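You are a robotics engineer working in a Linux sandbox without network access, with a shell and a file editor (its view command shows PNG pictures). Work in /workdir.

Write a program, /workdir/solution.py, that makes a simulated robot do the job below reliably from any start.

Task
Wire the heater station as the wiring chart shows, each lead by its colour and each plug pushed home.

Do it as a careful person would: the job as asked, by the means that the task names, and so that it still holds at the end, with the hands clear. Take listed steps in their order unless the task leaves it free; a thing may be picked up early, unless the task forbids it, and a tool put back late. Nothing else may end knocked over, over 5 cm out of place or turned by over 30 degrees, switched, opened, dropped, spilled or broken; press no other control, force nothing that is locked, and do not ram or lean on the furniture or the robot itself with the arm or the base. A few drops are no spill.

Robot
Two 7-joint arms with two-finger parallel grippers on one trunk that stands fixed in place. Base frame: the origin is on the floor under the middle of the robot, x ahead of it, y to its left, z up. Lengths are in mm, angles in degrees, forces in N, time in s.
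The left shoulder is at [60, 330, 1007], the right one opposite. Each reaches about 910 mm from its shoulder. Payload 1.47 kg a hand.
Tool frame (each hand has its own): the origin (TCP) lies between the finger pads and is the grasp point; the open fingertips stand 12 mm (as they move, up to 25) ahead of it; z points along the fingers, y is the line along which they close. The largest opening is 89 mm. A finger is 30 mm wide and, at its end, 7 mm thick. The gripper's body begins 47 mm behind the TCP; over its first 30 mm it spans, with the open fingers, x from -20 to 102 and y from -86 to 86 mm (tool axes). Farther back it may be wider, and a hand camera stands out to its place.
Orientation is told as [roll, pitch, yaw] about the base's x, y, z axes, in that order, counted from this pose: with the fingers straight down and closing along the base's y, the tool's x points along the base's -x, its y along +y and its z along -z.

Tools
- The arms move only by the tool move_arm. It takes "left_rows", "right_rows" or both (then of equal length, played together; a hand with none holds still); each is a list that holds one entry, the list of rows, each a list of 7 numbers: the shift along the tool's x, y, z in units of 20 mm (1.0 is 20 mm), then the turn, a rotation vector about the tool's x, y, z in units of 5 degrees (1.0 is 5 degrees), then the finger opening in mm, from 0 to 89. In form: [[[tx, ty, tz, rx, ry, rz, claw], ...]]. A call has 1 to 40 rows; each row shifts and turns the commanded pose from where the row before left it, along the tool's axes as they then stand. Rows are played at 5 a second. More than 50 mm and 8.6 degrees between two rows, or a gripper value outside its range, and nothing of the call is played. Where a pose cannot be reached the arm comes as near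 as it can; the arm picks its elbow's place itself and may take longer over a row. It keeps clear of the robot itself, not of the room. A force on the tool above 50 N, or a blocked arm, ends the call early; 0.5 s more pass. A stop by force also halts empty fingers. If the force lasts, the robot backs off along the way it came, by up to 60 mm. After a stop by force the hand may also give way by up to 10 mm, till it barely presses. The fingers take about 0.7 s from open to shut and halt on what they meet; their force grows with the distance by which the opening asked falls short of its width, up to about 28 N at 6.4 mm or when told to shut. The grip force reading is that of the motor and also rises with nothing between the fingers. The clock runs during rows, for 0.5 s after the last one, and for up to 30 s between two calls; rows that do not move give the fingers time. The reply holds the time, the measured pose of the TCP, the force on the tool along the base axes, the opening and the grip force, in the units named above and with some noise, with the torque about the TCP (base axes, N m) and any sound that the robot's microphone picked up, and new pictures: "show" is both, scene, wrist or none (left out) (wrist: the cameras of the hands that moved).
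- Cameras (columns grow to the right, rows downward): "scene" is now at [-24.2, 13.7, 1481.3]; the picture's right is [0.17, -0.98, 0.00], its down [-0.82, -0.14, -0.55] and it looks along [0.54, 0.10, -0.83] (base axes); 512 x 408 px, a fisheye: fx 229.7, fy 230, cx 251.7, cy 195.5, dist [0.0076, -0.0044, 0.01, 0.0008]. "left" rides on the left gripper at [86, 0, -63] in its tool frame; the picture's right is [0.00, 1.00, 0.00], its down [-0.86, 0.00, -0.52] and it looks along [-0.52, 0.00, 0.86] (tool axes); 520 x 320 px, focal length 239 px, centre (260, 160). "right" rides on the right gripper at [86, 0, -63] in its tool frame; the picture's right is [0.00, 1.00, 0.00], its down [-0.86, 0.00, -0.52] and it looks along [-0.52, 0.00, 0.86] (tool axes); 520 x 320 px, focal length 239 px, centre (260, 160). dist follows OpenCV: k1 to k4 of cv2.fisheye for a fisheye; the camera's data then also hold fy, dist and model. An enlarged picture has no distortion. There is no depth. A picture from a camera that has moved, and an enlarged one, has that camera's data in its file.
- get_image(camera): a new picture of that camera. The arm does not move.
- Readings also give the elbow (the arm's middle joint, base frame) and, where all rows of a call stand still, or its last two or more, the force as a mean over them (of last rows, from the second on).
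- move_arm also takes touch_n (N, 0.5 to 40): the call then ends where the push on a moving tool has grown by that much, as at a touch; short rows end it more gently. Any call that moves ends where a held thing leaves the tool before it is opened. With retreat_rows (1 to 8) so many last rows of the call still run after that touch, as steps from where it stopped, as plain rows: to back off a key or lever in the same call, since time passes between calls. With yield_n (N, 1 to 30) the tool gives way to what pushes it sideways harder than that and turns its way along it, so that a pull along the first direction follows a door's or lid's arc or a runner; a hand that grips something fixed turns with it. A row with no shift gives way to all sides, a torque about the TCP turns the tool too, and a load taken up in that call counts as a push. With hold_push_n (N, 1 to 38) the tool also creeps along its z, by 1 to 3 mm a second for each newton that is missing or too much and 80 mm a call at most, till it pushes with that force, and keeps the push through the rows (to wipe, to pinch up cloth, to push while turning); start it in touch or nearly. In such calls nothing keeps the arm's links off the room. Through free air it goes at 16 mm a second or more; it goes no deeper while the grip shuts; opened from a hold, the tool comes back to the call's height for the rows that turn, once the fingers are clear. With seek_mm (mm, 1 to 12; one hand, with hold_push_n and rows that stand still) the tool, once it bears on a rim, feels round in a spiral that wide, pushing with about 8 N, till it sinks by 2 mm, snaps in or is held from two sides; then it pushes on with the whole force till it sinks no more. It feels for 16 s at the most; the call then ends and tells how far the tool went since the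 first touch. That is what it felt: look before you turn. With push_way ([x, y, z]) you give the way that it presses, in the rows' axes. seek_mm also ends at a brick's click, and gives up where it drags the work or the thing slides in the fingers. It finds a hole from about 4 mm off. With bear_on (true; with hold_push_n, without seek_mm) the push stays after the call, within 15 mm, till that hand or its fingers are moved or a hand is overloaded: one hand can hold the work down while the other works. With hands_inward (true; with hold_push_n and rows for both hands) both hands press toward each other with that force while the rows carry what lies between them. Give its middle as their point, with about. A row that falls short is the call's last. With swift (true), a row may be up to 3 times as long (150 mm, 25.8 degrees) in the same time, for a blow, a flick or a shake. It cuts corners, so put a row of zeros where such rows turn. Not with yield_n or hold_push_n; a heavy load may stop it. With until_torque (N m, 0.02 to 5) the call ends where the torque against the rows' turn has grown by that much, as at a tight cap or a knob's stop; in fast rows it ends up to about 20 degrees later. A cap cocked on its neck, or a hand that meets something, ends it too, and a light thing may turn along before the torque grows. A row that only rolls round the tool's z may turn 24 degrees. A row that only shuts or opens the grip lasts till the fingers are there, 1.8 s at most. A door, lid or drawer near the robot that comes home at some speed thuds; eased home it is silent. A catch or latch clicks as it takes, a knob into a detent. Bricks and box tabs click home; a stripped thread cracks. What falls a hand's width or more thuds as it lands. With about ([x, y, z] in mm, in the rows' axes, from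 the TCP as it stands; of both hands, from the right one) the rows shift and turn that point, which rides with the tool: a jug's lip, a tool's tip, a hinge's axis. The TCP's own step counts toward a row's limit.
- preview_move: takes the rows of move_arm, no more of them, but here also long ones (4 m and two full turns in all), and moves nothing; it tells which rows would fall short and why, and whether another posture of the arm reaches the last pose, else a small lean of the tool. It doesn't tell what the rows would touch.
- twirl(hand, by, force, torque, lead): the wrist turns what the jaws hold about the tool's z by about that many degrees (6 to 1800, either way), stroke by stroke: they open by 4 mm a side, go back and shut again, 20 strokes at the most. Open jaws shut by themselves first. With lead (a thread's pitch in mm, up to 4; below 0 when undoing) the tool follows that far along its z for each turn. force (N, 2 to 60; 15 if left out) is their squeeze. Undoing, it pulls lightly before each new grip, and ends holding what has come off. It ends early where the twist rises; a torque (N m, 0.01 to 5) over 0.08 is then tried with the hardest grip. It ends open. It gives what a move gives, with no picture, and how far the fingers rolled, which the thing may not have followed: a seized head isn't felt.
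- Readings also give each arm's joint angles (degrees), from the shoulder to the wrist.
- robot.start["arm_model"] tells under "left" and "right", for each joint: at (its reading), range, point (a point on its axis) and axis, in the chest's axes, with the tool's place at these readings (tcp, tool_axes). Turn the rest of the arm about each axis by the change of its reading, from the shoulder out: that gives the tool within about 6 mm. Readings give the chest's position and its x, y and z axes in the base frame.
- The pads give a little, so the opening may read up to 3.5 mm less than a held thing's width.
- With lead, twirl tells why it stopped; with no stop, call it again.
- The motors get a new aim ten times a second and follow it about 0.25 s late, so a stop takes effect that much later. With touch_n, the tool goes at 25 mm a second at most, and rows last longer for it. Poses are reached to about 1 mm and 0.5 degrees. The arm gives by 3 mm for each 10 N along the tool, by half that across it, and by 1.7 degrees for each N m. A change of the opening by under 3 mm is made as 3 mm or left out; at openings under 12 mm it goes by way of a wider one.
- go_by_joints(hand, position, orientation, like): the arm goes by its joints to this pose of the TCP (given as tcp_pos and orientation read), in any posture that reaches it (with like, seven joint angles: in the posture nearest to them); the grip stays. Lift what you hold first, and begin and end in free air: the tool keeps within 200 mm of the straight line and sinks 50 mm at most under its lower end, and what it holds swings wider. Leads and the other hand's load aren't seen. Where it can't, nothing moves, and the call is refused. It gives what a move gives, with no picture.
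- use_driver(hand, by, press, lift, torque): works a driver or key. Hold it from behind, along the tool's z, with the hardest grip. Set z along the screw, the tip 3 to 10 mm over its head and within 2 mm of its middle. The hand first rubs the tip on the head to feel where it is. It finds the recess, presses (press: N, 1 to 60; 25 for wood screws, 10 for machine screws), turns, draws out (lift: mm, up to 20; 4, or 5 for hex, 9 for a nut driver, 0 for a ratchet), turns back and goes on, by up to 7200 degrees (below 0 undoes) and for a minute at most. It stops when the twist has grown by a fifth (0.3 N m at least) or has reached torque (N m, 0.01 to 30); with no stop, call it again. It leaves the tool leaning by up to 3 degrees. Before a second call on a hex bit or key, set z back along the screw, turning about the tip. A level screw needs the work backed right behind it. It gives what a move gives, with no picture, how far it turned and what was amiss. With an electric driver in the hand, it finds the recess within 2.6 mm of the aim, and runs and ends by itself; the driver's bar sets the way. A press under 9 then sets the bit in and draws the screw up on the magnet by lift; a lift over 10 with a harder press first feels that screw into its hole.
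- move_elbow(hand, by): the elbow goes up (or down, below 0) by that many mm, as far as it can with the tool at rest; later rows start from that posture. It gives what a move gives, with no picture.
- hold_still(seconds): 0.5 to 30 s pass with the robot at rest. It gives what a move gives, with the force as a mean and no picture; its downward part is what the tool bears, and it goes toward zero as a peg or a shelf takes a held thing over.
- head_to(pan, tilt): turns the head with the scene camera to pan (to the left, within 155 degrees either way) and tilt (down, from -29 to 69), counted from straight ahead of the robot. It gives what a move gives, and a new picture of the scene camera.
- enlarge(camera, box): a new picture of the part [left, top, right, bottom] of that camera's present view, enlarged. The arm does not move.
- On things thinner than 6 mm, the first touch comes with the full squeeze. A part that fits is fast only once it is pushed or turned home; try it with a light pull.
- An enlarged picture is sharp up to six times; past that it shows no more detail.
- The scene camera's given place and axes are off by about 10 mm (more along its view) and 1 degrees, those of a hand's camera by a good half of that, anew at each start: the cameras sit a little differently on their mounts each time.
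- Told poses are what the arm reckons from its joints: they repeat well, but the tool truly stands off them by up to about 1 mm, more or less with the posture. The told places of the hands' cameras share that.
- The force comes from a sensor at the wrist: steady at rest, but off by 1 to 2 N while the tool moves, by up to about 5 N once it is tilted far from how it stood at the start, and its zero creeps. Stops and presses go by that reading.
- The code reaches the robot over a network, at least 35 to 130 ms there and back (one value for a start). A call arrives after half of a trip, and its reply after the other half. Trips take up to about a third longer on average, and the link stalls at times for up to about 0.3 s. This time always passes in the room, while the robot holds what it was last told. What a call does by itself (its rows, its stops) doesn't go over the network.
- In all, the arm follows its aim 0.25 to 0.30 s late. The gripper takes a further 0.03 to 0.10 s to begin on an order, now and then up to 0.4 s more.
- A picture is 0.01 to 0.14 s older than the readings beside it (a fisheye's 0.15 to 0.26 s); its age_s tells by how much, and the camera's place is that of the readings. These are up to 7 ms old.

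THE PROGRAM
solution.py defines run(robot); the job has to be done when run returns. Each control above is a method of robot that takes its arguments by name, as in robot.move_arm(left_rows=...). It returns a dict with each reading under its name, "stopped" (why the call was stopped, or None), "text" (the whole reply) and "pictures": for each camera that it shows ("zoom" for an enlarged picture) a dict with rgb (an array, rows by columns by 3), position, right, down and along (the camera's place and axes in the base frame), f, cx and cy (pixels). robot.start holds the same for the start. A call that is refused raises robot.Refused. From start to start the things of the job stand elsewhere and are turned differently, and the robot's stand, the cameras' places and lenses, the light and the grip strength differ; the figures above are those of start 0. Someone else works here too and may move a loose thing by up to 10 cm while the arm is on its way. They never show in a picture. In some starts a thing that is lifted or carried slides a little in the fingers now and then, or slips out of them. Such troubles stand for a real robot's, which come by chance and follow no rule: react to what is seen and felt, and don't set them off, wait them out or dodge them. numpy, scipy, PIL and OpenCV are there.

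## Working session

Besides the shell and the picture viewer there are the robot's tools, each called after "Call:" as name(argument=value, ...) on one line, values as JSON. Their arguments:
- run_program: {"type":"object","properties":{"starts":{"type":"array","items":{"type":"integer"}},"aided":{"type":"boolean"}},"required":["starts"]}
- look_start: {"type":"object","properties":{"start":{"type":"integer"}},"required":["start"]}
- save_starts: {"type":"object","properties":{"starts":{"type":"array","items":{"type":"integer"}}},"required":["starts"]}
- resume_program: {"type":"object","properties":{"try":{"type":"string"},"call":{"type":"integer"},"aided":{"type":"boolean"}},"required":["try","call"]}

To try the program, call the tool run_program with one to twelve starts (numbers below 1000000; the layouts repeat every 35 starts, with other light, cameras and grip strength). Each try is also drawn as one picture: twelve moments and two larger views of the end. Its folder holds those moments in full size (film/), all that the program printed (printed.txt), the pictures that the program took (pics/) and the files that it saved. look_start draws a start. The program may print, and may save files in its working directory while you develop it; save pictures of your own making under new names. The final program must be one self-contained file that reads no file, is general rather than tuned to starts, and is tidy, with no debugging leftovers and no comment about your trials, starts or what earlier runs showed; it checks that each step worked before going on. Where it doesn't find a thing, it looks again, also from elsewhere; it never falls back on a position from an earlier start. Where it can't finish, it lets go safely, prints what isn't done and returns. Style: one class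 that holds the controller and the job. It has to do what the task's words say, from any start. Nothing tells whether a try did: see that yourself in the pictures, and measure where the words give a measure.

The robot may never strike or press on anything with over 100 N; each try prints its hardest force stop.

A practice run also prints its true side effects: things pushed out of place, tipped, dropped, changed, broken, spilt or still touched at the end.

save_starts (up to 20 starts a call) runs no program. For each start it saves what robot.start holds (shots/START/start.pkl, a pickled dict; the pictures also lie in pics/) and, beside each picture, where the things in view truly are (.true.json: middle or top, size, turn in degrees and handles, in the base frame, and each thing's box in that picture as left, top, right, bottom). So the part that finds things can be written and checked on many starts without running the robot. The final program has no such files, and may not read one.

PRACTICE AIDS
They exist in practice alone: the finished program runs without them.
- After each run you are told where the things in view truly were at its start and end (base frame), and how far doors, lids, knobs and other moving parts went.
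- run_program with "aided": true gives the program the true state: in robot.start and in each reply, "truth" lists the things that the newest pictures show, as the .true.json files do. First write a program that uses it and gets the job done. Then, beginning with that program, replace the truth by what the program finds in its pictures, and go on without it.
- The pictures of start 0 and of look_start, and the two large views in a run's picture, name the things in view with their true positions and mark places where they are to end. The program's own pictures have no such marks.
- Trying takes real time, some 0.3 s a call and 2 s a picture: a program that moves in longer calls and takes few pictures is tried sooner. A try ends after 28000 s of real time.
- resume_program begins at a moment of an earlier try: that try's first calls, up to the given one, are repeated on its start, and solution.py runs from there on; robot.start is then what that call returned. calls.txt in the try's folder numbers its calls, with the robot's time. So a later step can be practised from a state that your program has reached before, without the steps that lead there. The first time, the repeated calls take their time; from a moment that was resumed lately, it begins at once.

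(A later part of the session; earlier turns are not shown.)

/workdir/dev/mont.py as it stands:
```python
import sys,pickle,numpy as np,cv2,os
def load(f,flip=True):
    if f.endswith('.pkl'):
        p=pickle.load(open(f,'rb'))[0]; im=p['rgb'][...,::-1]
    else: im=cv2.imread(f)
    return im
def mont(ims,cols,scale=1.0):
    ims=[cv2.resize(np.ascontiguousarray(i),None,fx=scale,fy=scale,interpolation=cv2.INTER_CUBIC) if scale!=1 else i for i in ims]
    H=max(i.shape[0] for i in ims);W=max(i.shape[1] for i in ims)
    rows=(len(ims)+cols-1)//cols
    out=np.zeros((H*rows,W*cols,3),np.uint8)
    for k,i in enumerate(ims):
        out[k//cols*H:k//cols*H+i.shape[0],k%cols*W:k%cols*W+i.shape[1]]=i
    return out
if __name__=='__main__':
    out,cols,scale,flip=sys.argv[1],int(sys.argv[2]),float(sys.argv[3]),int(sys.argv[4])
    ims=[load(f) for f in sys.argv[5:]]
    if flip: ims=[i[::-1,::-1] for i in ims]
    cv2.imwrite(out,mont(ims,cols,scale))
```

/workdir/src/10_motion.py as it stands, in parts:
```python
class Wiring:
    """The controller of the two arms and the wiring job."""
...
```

Call:
run_program(starts=[1,2,4,5,7,8,9,15], aided=true)

```text
start 1: the program ran to its end; ended at 29 s after 24 calls; force stops 0; side effects: none; picture: runs/010_start1/film.png
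truly, at the start (base frame, mm): red lead middle [588.0, 166.0, 754.0]; red plug middle [590.0, 303.0, 757.0], turned 42.0 degrees; red plug middle [589.0, 29.0, 757.0], turned 134.0 degrees; white lead middle [545.0, 166.0, 754.0]; white plug middle [547.0, 303.0, 757.0], turned 42.0 degrees; white plug middle [546.0, 29.0, 757.0], turned 134.0 degrees; green lead middle [502.0, 166.0, 754.0]; green plug middle [504.0, 305.0, 757.0], turned 60.0 degrees; green plug middle [503.0, 27.0, 757.0], turned 118.0 degrees; yellow lead middle [578.0, -194.0, 754.0]; yellow plug middle [581.0, -57.0, 757.0], turned 24.0 degrees; yellow plug middle [581.0, -331.0, 757.0], turned 150.0 degrees; blue lead middle [520.0, -194.0, 754.0]; blue plug middle [523.0, -57.0, 757.0], turned 24.0 degrees; blue plug middle [523.0, -331.0, 757.0], turned 150.0 degrees; power supply middle [709.0, 136.0, 771.0], turned -90.0 degrees
truly, at the end (base frame, mm): red lead middle [588.0, 166.0, 754.0]; red plug middle [590.0, 303.0, 757.0], turned 42.0 degrees; red plug middle [589.0, 29.0, 757.0], turned 134.0 degrees; white lead middle [545.0, 166.0, 754.0]; white plug middle [547.0, 303.0, 757.0], turned 42.0 degrees; white plug middle [546.0, 29.0, 757.0], turned 134.0 degrees; green lead middle [502.0, 166.0, 754.0]; green plug middle [504.0, 305.0, 757.0], turned 60.0 degrees; yellow lead middle [578.0, -194.0, 754.0]; yellow plug middle [581.0, -57.0, 757.0], turned 24.0 degrees; blue lead middle [520.0, -194.0, 754.0]; blue plug middle [523.0, -57.0, 757.0], turned 24.0 degrees; coil stand middle [668.0, -179.0, 796.0], turned -90.0 degrees; station controller middle [709.0, -14.0, 777.0], turned -90.0 degrees; heat probe middle [755.0, -180.0, 800.0], turned -90.0 degrees; wand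 dock middle [708.0, -294.0, 808.0], turned -90.0 degrees
left True [602.4, 184.9, 1086.3] [-6.5, -5.5, 0.5] [12.4, 10.9, 0.6, 85.8, 5.1, 76.4, -167.8] 1.6
right True [602.7, -183.6, 1086.2] [6.4, -5.4, -0.8] [12.0, 11.1, 1.2, 85.6, 4.8, 76.5, -167.2] 3.8
True [-9.7, -29.6, -2.0, 126.0, -1.0, 83.3, -101.2]
left True [607.3, 34.1, 965.0] [-13.5, -15.6, 58.5] [34.5, 20.0, -1.8, 96.3, -19.0, 51.7, -80.1] 9.5
left True [571.1, 78.0, 920.4] [12.5, 36.2, -172.6] [37.4, 7.3, -14.5, 131.0, -46.6, 6.4, 71.7] 13.4
left True [574.8, 107.5, 950.1] [34.0, -6.7, -104.4] [33.1, 1.8, -9.5, 133.3, 3.1, 10.4, 98.4] 15.3
True [-10.3, -29.5, -1.5, 125.8, -0.7, 83.5, -101.6]
right True [607.5, -61.7, 965.5] [13.5, -15.4, -58.6] [34.3, 17.2, -4.3, 100.4, -17.7, 49.7, -82.9] 22.6
right True [571.5, -107.6, 920.9] [-12.1, 36.2, 173.0] [32.8, 5.3, -13.2, 134.0, -44.5, 4.5, 66.4] 27.2
right True [573.8, -136.6, 949.8] [-34.1, -6.9, 104.2] [29.6, -0.2, -8.4, 135.7, 9.9, 10.1, 89.9] 29.2
48.342249631881714 1.505940589

start 2: the program ran to its end; ended at 31 s after 24 calls; force stops 0; side effects: none; picture: runs/010_start2/film.png
truly, at the start (base frame, mm): red lead middle [576.0, 167.0, 754.0]; red plug middle [577.0, 304.0, 757.0], turned 43.0 degrees; red plug middle [577.0, 31.0, 757.0], turned 135.0 degrees; white lead middle [533.0, 167.0, 754.0]; white plug middle [534.0, 304.0, 757.0], turned 43.0 degrees; white plug middle [534.0, 31.0, 757.0], turned 135.0 degrees; green lead middle [490.0, 167.0, 754.0]; green plug middle [491.0, 306.0, 757.0], turned 60.0 degrees; green plug middle [491.0, 28.0, 757.0], turned 118.0 degrees; yellow lead middle [568.0, -193.0, 754.0]; yellow plug middle [571.0, -56.0, 757.0], turned 24.0 degrees; yellow plug middle [571.0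, -329.0, 757.0], turned 150.0 degrees; blue lead middle [510.0, -193.0, 754.0]; blue plug middle [513.0, -56.0, 757.0], turned 24.0 degrees; blue plug middle [513.0, -329.0, 757.0], turned 150.0 degrees; coil stand middle [658.0, -177.0, 796.0], turned -90.0 degrees
truly, at the end (base frame, mm): red lead middle [576.0, 167.0, 754.0]; red plug middle [577.0, 304.0, 757.0], turned 43.0 degrees; red plug middle [577.0, 31.0, 757.0], turned 135.0 degrees; white lead middle [533.0, 167.0, 754.0]; white plug middle [534.0, 304.0, 757.0], turned 43.0 degrees; white plug middle [534.0, 31.0, 757.0], turned 135.0 degrees; green lead middle [490.0, 167.0, 754.0]; green plug middle [491.0, 306.0, 757.0], turned 60.0 degrees; yellow lead middle [568.0, -193.0, 754.0]; yellow plug middle [571.0, -56.0, 757.0], turned 24.0 degrees; blue lead middle [510.0, -193.0, 754.0]; blue plug middle [513.0, -56.0, 757.0], turned 24.0 degrees; coil stand middle [658.0, -177.0, 796.0], turned -90.0 degrees; station controller middle [698.0, -12.0, 777.0], turned -90.0 degrees; heat probe middle [745.0, -177.0, 800.0], turned -90.0 degrees; wand dock middle [698.0, -292.0, 808.0], turned -90.0 degrees
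left True [600.9, 184.7, 1087.2] [-6.5, -5.6, 0.6] [12.2, 10.5, 0.9, 86.2, 4.9, 76.3, -167.5] 2.6
right True [602.5, -183.0, 1087.1] [6.5, -5.3, -0.8] [11.2, 11.2, 2.2, 85.3, 4.7, 76.9, -167.0] 4.8
True [-10.8, -29.2, -1.2, 125.7, -0.6, 83.6, -101.6]
left True [594.2, 34.8, 964.8] [-13.5, -15.5, 58.6] [37.7, 17.9, -4.6, 99.3, -18.4, 51.0, -79.7] 11.0
left True [559.8, 78.1, 920.8] [12.2, 36.2, -172.7] [41.6, 5.7, -18.2, 132.7, -48.2, 6.8, 73.7] 15.0
left True [563.1, 109.8, 949.8] [34.2, -6.5, -104.3] [38.0, -0.2, -14.3, 135.9, 0.1, 9.6, 101.3] 16.9
True [-10.4, -29.5, -1.6, 125.8, -0.7, 83.5, -101.7]
right True [595.5, -61.5, 965.5] [13.6, -15.3, -58.9] [35.0, 15.3, -4.3, 102.9, -18.1, 49.2, -81.6] 24.3
right True [559.6, -105.9, 921.2] [-12.0, 36.3, 173.1] [34.3, 3.6, -14.2, 135.5, -48.4, 5.1, 70.4] 29.0
right True [561.4, -135.5, 949.6] [-34.3, -6.7, 104.3] [32.9, -2.3, -11.3, 138.3, 6.5, 9.1, 93.1] 31.1
50.1745285987854 1.404938094

start 4: the program ran to its end; ended at 28 s after 24 calls; force stops 0; side effects: none; picture: runs/010_start4/film.png
truly, at the start (base frame, mm): red lead middle [526.0, 122.0, 754.0]; red plug middle [529.0, 259.0, 757.0], turned 42.0 degrees; red plug middle [526.0, -14.0, 757.0], turned 134.0 degrees; white lead middle [483.0, 123.0, 754.0]; white plug middle [486.0, 260.0, 757.0], turned 42.0 degrees; white plug middle [483.0, -14.0, 757.0], turned 134.0 degrees; green lead middle [440.0, 123.0, 754.0]; green plug middle [443.0, 262.0, 757.0], turned 59.0 degrees; green plug middle [440.0, -16.0, 757.0], turned 118.0 degrees; yellow lead middle [513.0, -238.0, 754.0]; yellow plug middle [518.0, -101.0, 757.0], turned 23.0 degrees; yellow plug middle [514.0, -374.0, 757.0], turned 149.0 degrees; blue lead middle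 [455.0, -237.0, 754.0]; blue plug middle [460.0, -100.0, 757.0], turned 23.0 degrees; blue plug middle [456.0, -374.0, 757.0], turned 149.0 degrees; coil stand middle [603.0, -224.0, 796.0], turned -91.0 degrees
truly, at the end (base frame, mm): red lead middle [526.0, 122.0, 754.0]; red plug middle [529.0, 259.0, 757.0], turned 42.0 degrees; red plug middle [526.0, -14.0, 757.0], turned 134.0 degrees; white lead middle [483.0, 123.0, 754.0]; white plug middle [486.0, 260.0, 757.0], turned 42.0 degrees; white plug middle [483.0, -14.0, 757.0], turned 134.0 degrees; green lead middle [440.0, 123.0, 754.0]; green plug middle [443.0, 262.0, 757.0], turned 59.0 degrees; green plug middle [440.0, -16.0, 757.0], turned 118.0 degrees; yellow lead middle [513.0, -238.0, 754.0]; yellow plug middle [518.0, -101.0, 757.0], turned 23.0 degrees; blue lead middle [455.0, -237.0, 754.0]; blue plug middle [460.0, -100.0, 757.0], turned 23.0 degrees; coil stand middle [603.0, -224.0, 796.0], turned -91.0 degrees; station controller middle [645.0, -59.0, 777.0], turned -91.0 degrees; heat probe middle [690.0, -225.0, 800.0], turned -91.0 degrees
left True [601.4, 184.3, 1085.9] [-6.6, -5.6, 0.7] [12.1, 10.6, 1.0, 86.4, 5.0, 76.1, -167.4] 1.8
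right True [602.3, -184.1, 1086.4] [6.6, -5.7, -0.7] [11.5, 10.7, 1.7, 86.1, 4.8, 76.1, -167.3] 3.7
True [-10.3, -29.4, -1.6, 125.9, -0.7, 83.4, -101.4]
left True [544.3, -11.5, 965.4] [-13.4, -15.6, 58.7] [42.1, 15.8, -1.6, 101.5, -21.1, 53.4, -71.3] 9.4
left True [510.0, 34.3, 921.6] [12.0, 36.0, -172.8] [43.4, 2.1, -11.5, 134.5, -57.3, 13.4, 88.2] 13.4
left True [512.2, 65.1, 950.2] [34.1, -6.8, -104.4] [28.2, -4.6, 1.2, 140.3, -16.3, 10.1, 122.3] 15.1
True [-10.6, -29.4, -1.4, 125.8, -0.6, 83.5, -101.8]
right True [545.1, -104.3, 965.0] [13.4, -15.4, -58.5] [28.3, 3.3, 1.3, 118.3, -20.6, 45.9, -80.9] 22.1
right True [510.0, -150.5, 921.5] [-12.0, 36.2, 172.8] [2.0, -7.9, 14.4, 149.1, -43.2, 1.1, 63.2] 25.8
right True [512.0, -180.8, 949.5] [-34.0, -6.7, 104.3] [20.7, -13.7, -1.5, 149.7, 14.6, 9.9, 83.2] 27.9
53.86292839050293 1.123635844

start 5: the program ran to its end; ended at 31 s after 24 calls; force stops 0; side effects: none; picture: runs/010_start5/film.png
truly, at the start (base frame, mm): red lead middle [531.0, 96.0, 754.0]; red plug middle [530.0, 233.0, 757.0], turned 43.0 degrees; red plug middle [534.0, -41.0, 757.0], turned 135.0 degrees; white lead middle [488.0, 95.0, 754.0]; white plug middle [487.0, 232.0, 757.0], turned 43.0 degrees; white plug middle [491.0, -42.0, 757.0], turned 135.0 degrees; green lead middle [445.0, 95.0, 754.0]; green plug middle [444.0, 234.0, 757.0], turned 61.0 degrees; green plug middle [448.0, -44.0, 757.0], turned 119.0 degrees; yellow lead middle [527.0, -264.0, 754.0]; yellow plug middle [528.0, -128.0, 757.0], turned 24.0 degrees; yellow plug middle [532.0, -401.0, 757.0], turned 151.0 degrees; blue lead middle [469.0, -265.0, 754.0]; blue plug middle [470.0, -128.0, 757.0], turned 24.0 degrees; blue plug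 middle [474.0, -402.0, 757.0], turned 151.0 degrees; coil stand middle [617.0, -248.0, 796.0], turned -89.0 degrees
truly, at the end (base frame, mm): red lead middle [531.0, 96.0, 754.0]; red plug middle [530.0, 233.0, 757.0], turned 43.0 degrees; red plug middle [534.0, -41.0, 757.0], turned 135.0 degrees; white lead middle [488.0, 95.0, 754.0]; white plug middle [487.0, 232.0, 757.0], turned 43.0 degrees; white plug middle [491.0, -42.0, 757.0], turned 135.0 degrees; green lead middle [445.0, 95.0, 754.0]; green plug middle [444.0, 234.0, 757.0], turned 61.0 degrees; yellow lead middle [527.0, -264.0, 754.0]; yellow plug middle [528.0, -128.0, 757.0], turned 24.0 degrees; blue lead middle [469.0, -265.0, 754.0]; blue plug middle [470.0, -128.0, 757.0], turned 24.0 degrees; coil stand middle [617.0, -248.0, 796.0], turned -89.0 degrees; station controller middle [654.0, -83.0, 777.0], turned -89.0 degrees; heat probe middle [704.0, -247.0, 800.0], turned -89.0 degrees; wand dock middle [658.0, -363.0, 808.0], turned -89.0 degrees
left True [602.9, 182.7, 1087.0] [-6.6, -5.4, 0.7] [11.7, 11.2, 1.6, 85.3, 4.9, 76.7, -167.2] 2.4
right True [602.6, -184.3, 1086.2] [6.3, -5.5, -0.7] [11.5, 11.0, 1.9, 85.8, 4.5, 76.4, -167.1] 4.6
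True [-10.4, -29.4, -1.5, 125.8, -0.7, 83.6, -101.5]
left True [551.7, -36.6, 965.4] [-13.8, -15.3, 58.9] [44.1, 19.8, -2.4, 95.8, -20.2, 54.9, -70.7] 10.9
left True [513.5, 9.5, 920.5] [12.4, 36.4, -172.7] [51.7, 5.2, -17.4, 131.2, -56.5, 14.1, 89.9] 14.9
left True [516.1, 38.1, 948.7] [34.0, -6.9, -104.3] [48.6, -1.3, -17.0, 136.3, -22.6, 11.5, 130.0] 16.5
True [-10.2, -29.2, -1.5, 125.7, -0.9, 83.6, -101.5]
right True [550.5, -132.7, 965.5] [13.6, -15.4, -58.8] [24.7, 1.6, 1.6, 120.6, -20.0, 44.3, -84.0] 24.4
right True [514.1, -176.2, 920.6] [-11.9, 36.0, 173.1] [-0.2, -9.0, 15.3, 152.2, -25.2, -1.3, 44.2] 28.6
right True [516.9, -206.0, 949.6] [-34.1, -6.7, 104.5] [15.3, -14.1, 1.2, 149.4, 24.3, 11.3, 71.7] 30.5
56.990925788879395 1.448453206

start 7: the program ran to its end; ended at 29 s after 24 calls; force stops 0; side effects: none; picture: runs/010_start7/film.png
truly, at the start (base frame, mm): red lead middle [575.0, 211.0, 754.0]; red plug middle [573.0, 348.0, 757.0], turned 44.0 degrees; red plug middle [579.0, 74.0, 757.0], turned 136.0 degrees; white lead middle [532.0, 210.0, 754.0]; white plug middle [530.0, 347.0, 757.0], turned 44.0 degrees; white plug middle [536.0, 73.0, 757.0], turned 136.0 degrees; green lead middle [489.0, 209.0, 754.0]; green plug middle [487.0, 348.0, 757.0], turned 61.0 degrees; green plug middle [493.0, 70.0, 757.0], turned 120.0 degrees; yellow lead middle [574.0, -149.0, 754.0]; yellow plug middle [574.0, -12.0, 757.0], turned 25.0 degrees; yellow plug middle [580.0, -286.0, 757.0], turned 151.0 degrees; blue lead middle [516.0, -150.0, 754.0]; blue plug middle [516.0, -14.0, 757.0], turned 25.0 degrees; blue plug middle [522.0, -287.0, 757.0], turned 151.0 degrees; coil stand middle [664.0, -132.0, 796.0], turned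 -89.0 degrees
truly, at the end (base frame, mm): red lead middle [575.0, 211.0, 754.0]; red plug middle [573.0, 348.0, 757.0], turned 44.0 degrees; red plug middle [579.0, 74.0, 757.0], turned 136.0 degrees; white lead middle [532.0, 210.0, 754.0]; white plug middle [530.0, 347.0, 757.0], turned 44.0 degrees; white plug middle [536.0, 73.0, 757.0], turned 136.0 degrees; green lead middle [489.0, 209.0, 754.0]; green plug middle [487.0, 348.0, 757.0], turned 61.0 degrees; green plug middle [493.0, 70.0, 757.0], turned 120.0 degrees; yellow lead middle [574.0, -149.0, 754.0]; yellow plug middle [574.0, -12.0, 757.0], turned 25.0 degrees; yellow plug middle [580.0, -286.0, 757.0], turned 151.0 degrees; blue lead middle [516.0, -150.0, 754.0]; blue plug middle [516.0, -14.0, 757.0], turned 25.0 degrees; coil stand middle [664.0, -132.0, 796.0], turned -89.0 degrees; station controller middle [700.0, 34.0, 777.0], turned -89.0 degrees
left True [601.0, 183.8, 1086.5] [-6.4, -5.5, 0.6] [11.8, 10.7, 1.5, 86.1, 4.8, 76.3, -167.3] 1.9
right True [600.4, -183.2, 1086.6] [6.7, -5.8, -0.7] [11.9, 10.3, 1.4, 86.7, 5.0, 75.9, -167.4] 4.0
True [-10.1, -29.5, -1.7, 125.9, -0.7, 83.5, -101.4]
left True [593.7, 76.6, 965.0] [-13.5, -15.5, 58.4] [34.2, 13.5, -4.8, 105.5, -18.2, 48.0, -83.1] 9.2
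left True [559.5, 123.9, 921.6] [12.0, 36.3, -172.7] [34.1, 2.3, -16.2, 137.4, -47.2, 3.9, 67.6] 13.0
left True [560.4, 154.3, 949.5] [34.3, -6.7, -104.5] [20.0, -3.5, 0.3, 139.4, 13.8, 9.5, 84.9] 15.1
True [-10.3, -29.4, -1.6, 125.7, -0.8, 83.6, -101.7]
right True [594.1, -15.9, 966.2] [13.4, -15.3, -58.8] [38.9, 20.0, -4.3, 95.9, -18.0, 52.8, -78.4] 22.2
right True [558.9, -62.0, 921.5] [-12.3, 36.3, 172.7] [43.4, 6.7, -18.1, 131.0, -48.6, 8.1, 75.7] 26.9
right True [560.9, -92.5, 949.8] [-34.1, -6.7, 104.3] [39.8, 0.8, -14.6, 134.7, -2.7, 9.9, 105.5] 28.7
47.589274644851685 1.392374474

start 8: the program ran to its end; ended at 27 s after 24 calls; force stops 0; side effects: none; picture: runs/010_start8/film.png
truly, at the start (base frame, mm): red lead middle [629.0, 94.0, 754.0]; red plug middle [631.0, 231.0, 757.0], turned 42.0 degrees; red plug middle [630.0, -42.0, 757.0], turned 134.0 degrees; white lead middle [586.0, 94.0, 754.0]; white plug middle [588.0, 231.0, 757.0], turned 42.0 degrees; white plug middle [587.0, -42.0, 757.0], turned 134.0 degrees; green lead middle [543.0, 95.0, 754.0]; green plug middle [545.0, 234.0, 757.0], turned 60.0 degrees; green plug middle [544.0, -44.0, 757.0], turned 118.0 degrees; yellow lead middle [620.0, -266.0, 754.0]; yellow plug middle [623.0, -129.0, 757.0], turned 23.0 degrees; yellow plug middle [622.0, -402.0, 757.0], turned 150.0 degrees; blue lead middle [562.0, -265.0, 754.0]; blue plug middle [565.0, -129.0, 757.0], turned 23.0 degrees; blue plug middle [564.0, -402.0, 757.0], turned 150.0 degrees; jar warmer middle [751.0, 189.0, 773.0], turned -90.0 degrees
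truly, at the end (base frame, mm): red lead middle [629.0, 94.0, 754.0]; red plug middle [631.0, 231.0, 757.0], turned 42.0 degrees; red plug middle [630.0, -42.0, 757.0], turned 134.0 degrees; white lead middle [586.0, 94.0, 754.0]; white plug middle [588.0, 231.0, 757.0], turned 42.0 degrees; white plug middle [587.0, -42.0, 757.0], turned 134.0 degrees; green lead middle [543.0, 95.0, 754.0]; green plug middle [545.0, 234.0, 757.0], turned 60.0 degrees; green plug middle [544.0, -44.0, 757.0], turned 118.0 degrees; yellow lead middle [620.0, -266.0, 754.0]; yellow plug middle [623.0, -129.0, 757.0], turned 23.0 degrees; blue lead middle [562.0, -265.0, 754.0]; blue plug middle [565.0, -129.0, 757.0], turned 23.0 degrees; coil stand middle [709.0, -251.0, 796.0], turned -90.0 degrees; station controller middle [750.0, -86.0, 777.0], turned -90.0 degrees; heat probe middle [796.0, -251.0, 800.0], turned -90.0 degrees
left True [602.8, 182.7, 1086.7] [-6.4, -5.5, 0.7] [11.7, 11.1, 1.7, 85.5, 4.7, 76.5, -167.1] 1.6
right True [602.4, -184.9, 1086.8] [6.5, -5.4, -0.6] [11.4, 11.0, 1.7, 85.6, 4.9, 76.6, -167.5] 3.9
True [-10.2, -29.3, -1.6, 125.7, -0.8, 83.7, -101.6]
left True [649.2, -39.3, 965.9] [-13.6, -15.5, 58.6] [39.4, 36.7, -4.0, 70.6, -15.9, 61.1, -80.5] 9.2
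left True [612.0, 7.7, 920.6] [12.0, 36.5, -172.8] [45.6, 18.9, -16.8, 116.2, -34.3, 11.1, 66.4] 13.0
left True [613.5, 36.0, 948.6] [34.1, -6.5, -104.4] [31.5, 13.2, -3.7, 118.8, -6.7, 13.6, 111.8] 14.8
True [-10.5, -29.5, -1.5, 125.9, -0.6, 83.3, -101.6]
right True [647.5, -133.4, 965.1] [13.4, -15.2, -58.6] [26.5, 17.9, -5.1, 99.9, -14.8, 47.1, -92.7] 21.8
right True [612.4, -177.7, 920.4] [-12.2, 36.3, 172.7] [25.4, 7.5, -10.9, 134.7, -7.7, 0.0, 26.1] 25.1
right True [615.8, -207.9, 950.8] [-34.0, -6.7, 104.4] [14.7, 3.5, -1.7, 129.7, 26.9, 14.2, 66.5] 26.7
45.99946713447571 1.260987478

start 9: the program ran to its end; ended at 32 s after 24 calls; force stops 0; side effects: none; picture: runs/010_start9/film.png
truly, at the start (base frame, mm): red lead middle [577.0, 297.0, 754.0]; red plug middle [575.0, 434.0, 757.0], turned 44.0 degrees; red plug middle [582.0, 160.0, 757.0], turned 136.0 degrees; white lead middle [534.0, 296.0, 754.0]; white plug middle [532.0, 433.0, 757.0], turned 44.0 degrees; white plug middle [539.0, 159.0, 757.0], turned 136.0 degrees; green lead middle [491.0, 295.0, 754.0]; green plug middle [489.0, 434.0, 757.0], turned 61.0 degrees; green plug middle [496.0, 156.0, 757.0], turned 120.0 degrees; yellow lead middle [577.0, -63.0, 754.0]; yellow plug middle [577.0, 74.0, 757.0], turned 25.0 degrees; yellow plug middle [583.0, -200.0, 757.0], turned 151.0 degrees; blue lead middle [519.0, -64.0, 754.0]; blue plug middle [519.0, 72.0, 757.0], turned 25.0 degrees; blue plug middle [525.0, -201.0, 757.0], turned 151.0 degrees; coil stand middle [667.0, -46.0, 796.0], turned -89.0 degrees
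truly, at the end (base frame, mm): red lead middle [577.0, 297.0, 754.0]; red plug middle [575.0, 434.0, 757.0], turned 44.0 degrees; red plug middle [582.0, 160.0, 757.0], turned 136.0 degrees; white lead middle [534.0, 296.0, 754.0]; white plug middle [532.0, 433.0, 757.0], turned 44.0 degrees; white plug middle [539.0, 159.0, 757.0], turned 136.0 degrees; green lead middle [491.0, 295.0, 754.0]; green plug middle [489.0, 434.0, 757.0], turned 61.0 degrees; green plug middle [496.0, 156.0, 757.0], turned 120.0 degrees; yellow lead middle [577.0, -63.0, 754.0]; yellow plug middle [577.0, 74.0, 757.0], turned 25.0 degrees; yellow plug middle [583.0, -200.0, 757.0], turned 151.0 degrees; blue lead middle [519.0, -64.0, 754.0]; blue plug middle [519.0, 72.0, 757.0], turned 25.0 degrees; coil stand middle [667.0, -46.0, 796.0], turned -89.0 degrees; station controller middle [703.0, 120.0, 777.0], turned -89.0 degrees
left True [603.0, 183.7, 1086.6] [-6.6, -5.5, 0.6] [8.3, 11.1, 5.3, 85.6, 4.1, 76.4, -167.0] 7.4
right True [602.2, -183.3, 1086.9] [6.6, -5.6, -0.6] [13.3, 10.8, -0.3, 85.9, 5.3, 76.3, -167.6] 9.5
True [-10.5, -29.2, -1.3, 125.6, -0.7, 83.5, -101.8]
left True [596.7, 165.1, 965.9] [-13.5, -15.5, 58.8] [18.5, 6.9, 2.3, 114.5, -18.4, 43.7, -90.7] 15.2
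left True [559.1, 209.6, 920.7] [12.6, 36.1, -172.1] [13.8, -2.5, -1.5, 146.9, -8.0, -2.4, 24.1] 18.3
left True [563.0, 238.5, 950.4] [34.3, -6.9, -104.3] [15.0, -6.8, -3.8, 141.1, 31.7, 13.4, 60.1] 19.9
True [-9.9, -29.4, -1.8, 125.9, -0.8, 83.5, -101.4]
right True [596.1, 70.6, 966.2] [13.6, -15.5, -58.7] [46.1, 31.7, -5.7, 78.1, -16.5, 60.2, -74.6] 25.9
right True [560.1, 24.6, 921.3] [-12.3, 36.1, 172.8] [53.4, 14.9, -18.8, 120.2, -42.5, 14.1, 78.5] 29.9
right True [563.2, -5.1, 950.0] [-34.0, -6.7, 104.3] [39.2, 8.5, -6.7, 124.2, -17.1, 13.6, 126.0] 31.6
59.48207640647888 1.424904398

start 15: the program ran to its end; ended at 30 s after 24 calls; force stops 0; side effects: none; picture: runs/010_start15/film.png
truly, at the start (base frame, mm): red lead middle [483.0, 71.0, 754.0]; red plug middle [485.0, 208.0, 757.0], turned 42.0 degrees; red plug middle [484.0, -66.0, 757.0], turned 135.0 degrees; white lead middle [440.0, 71.0, 754.0]; white plug middle [442.0, 208.0, 757.0], turned 42.0 degrees; white plug middle [441.0, -66.0, 757.0], turned 135.0 degrees; green lead middle [397.0, 71.0, 754.0]; green plug middle [399.0, 210.0, 757.0], turned 60.0 degrees; green plug middle [398.0, -68.0, 757.0], turned 118.0 degrees; yellow lead middle [474.0, -289.0, 754.0]; yellow plug middle [477.0, -152.0, 757.0], turned 24.0 degrees; yellow plug middle [477.0, -426.0, 757.0], turned 150.0 degrees; blue lead middle [416.0, -289.0, 754.0]; blue plug middle [419.0, -152.0, 757.0], turned 24.0 degrees; blue plug middle [419.0, -426.0, 757.0], turned 150.0 degrees; coil stand middle [564.0, -274.0, 796.0], turned -90.0 degrees
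truly, at the end (base frame, mm): red lead middle [483.0, 71.0, 754.0]; red plug middle [485.0, 208.0, 757.0], turned 42.0 degrees; red plug middle [484.0, -66.0, 757.0], turned 135.0 degrees; white lead middle [440.0, 71.0, 754.0]; white plug middle [442.0, 208.0, 757.0], turned 42.0 degrees; white plug middle [441.0, -66.0, 757.0], turned 135.0 degrees; green lead middle [397.0, 71.0, 754.0]; green plug middle [399.0, 210.0, 757.0], turned 60.0 degrees; yellow lead middle [474.0, -289.0, 754.0]; yellow plug middle [477.0, -152.0, 757.0], turned 24.0 degrees; blue lead middle [416.0, -289.0, 754.0]; blue plug middle [419.0, -152.0, 757.0], turned 24.0 degrees; coil stand middle [564.0, -274.0, 796.0], turned -90.0 degrees; station controller middle [604.0, -109.0, 777.0], turned -90.0 degrees; heat probe middle [651.0, -274.0, 800.0], turned -90.0 degrees; wand dock middle [604.0, -389.0, 808.0], turned -90.0 degrees
left True [600.4, 184.1, 1086.3] [-6.4, -5.8, 0.7] [11.7, 10.3, 1.6, 86.7, 4.7, 75.9, -167.2] 2.2
right True [601.7, -183.0, 1087.1] [6.7, -5.4, -0.6] [12.6, 10.9, 0.5, 85.7, 5.2, 76.6, -167.5] 4.3
True [-10.4, -29.4, -1.5, 125.8, -0.7, 83.5, -101.7]
left True [501.6, -62.0, 964.6] [-13.7, -15.2, 58.8] [50.4, 16.6, -3.3, 100.0, -20.9, 55.8, -65.0] 11.2
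left True [467.1, -17.6, 920.8] [12.2, 36.0, -172.6] [59.2, 2.1, -17.6, 133.4, -58.3, 19.6, 96.9] 15.4
left True [470.1, 13.6, 950.1] [34.1, -6.7, -104.4] [38.7, -5.4, -1.9, 139.5, -32.1, 13.8, 143.5] 17.3
True [-10.3, -29.3, -1.5, 125.7, -0.7, 83.6, -101.4]
right True [502.0, -155.6, 965.1] [13.5, -15.7, -58.6] [29.5, -8.4, -3.1, 131.6, -21.2, 43.5, -83.1] 24.8
right True [466.2, -202.3, 920.7] [-12.3, 36.0, 172.6] [8.5, -19.9, 7.9, 163.4, -11.0, -1.4, 31.3] 28.1
right True [469.0, -231.7, 950.1] [-34.2, -6.9, 104.1] [13.9, -25.8, 0.6, 158.9, 25.0, 13.8, 70.0] 29.8
55.26937913894653 1.403816096
```

```bash
cd /workdir; cat > dev/off.py <<'EOF'
import glob,pickle,sys,os,time
sys.path.insert(0,'/workdir/dev')
from mont import mont
exec(''.join(open(f).read() for f in sorted(glob.glob('/workdir/src/*.py'))))
np.set_printoptions(precision=1, suppress=True, linewidth=200)
def loadv(f):
    v=pickle.load(open(f,'rb')); v['rgb']=v['rgb'].astype(np.float32); v['file']=f; return v
def mk(run):
    class R: start=pickle.load(open(run+'/start.pkl','rb'))
    return Wiring(R)
def views(run,pat=''): return [loadv(f) for f in sorted(glob.glob(run+'/v*'+pat+'*.pkl'))]
def bgr(im): return np.ascontiguousarray(np.clip(im,0,255).astype(np.uint8)[...,::-1])
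def save(ims,cols,name='m0',scale=1.0): cv2.imwrite(f'/workdir/pics/{name}.png',mont(ims,cols,scale))
EOF
python3 - <<'EOF'
exec(open('/workdir/dev/off.py').read())
ims=[]
for s in (2,4,5,7):
    vs=views(f'runs/010_start{s}')
    ims+=[bgr(vs[i]['rgb']) for i in (2,6,9)]
save(ims,3)
EOF
```

```text
(no output)
```

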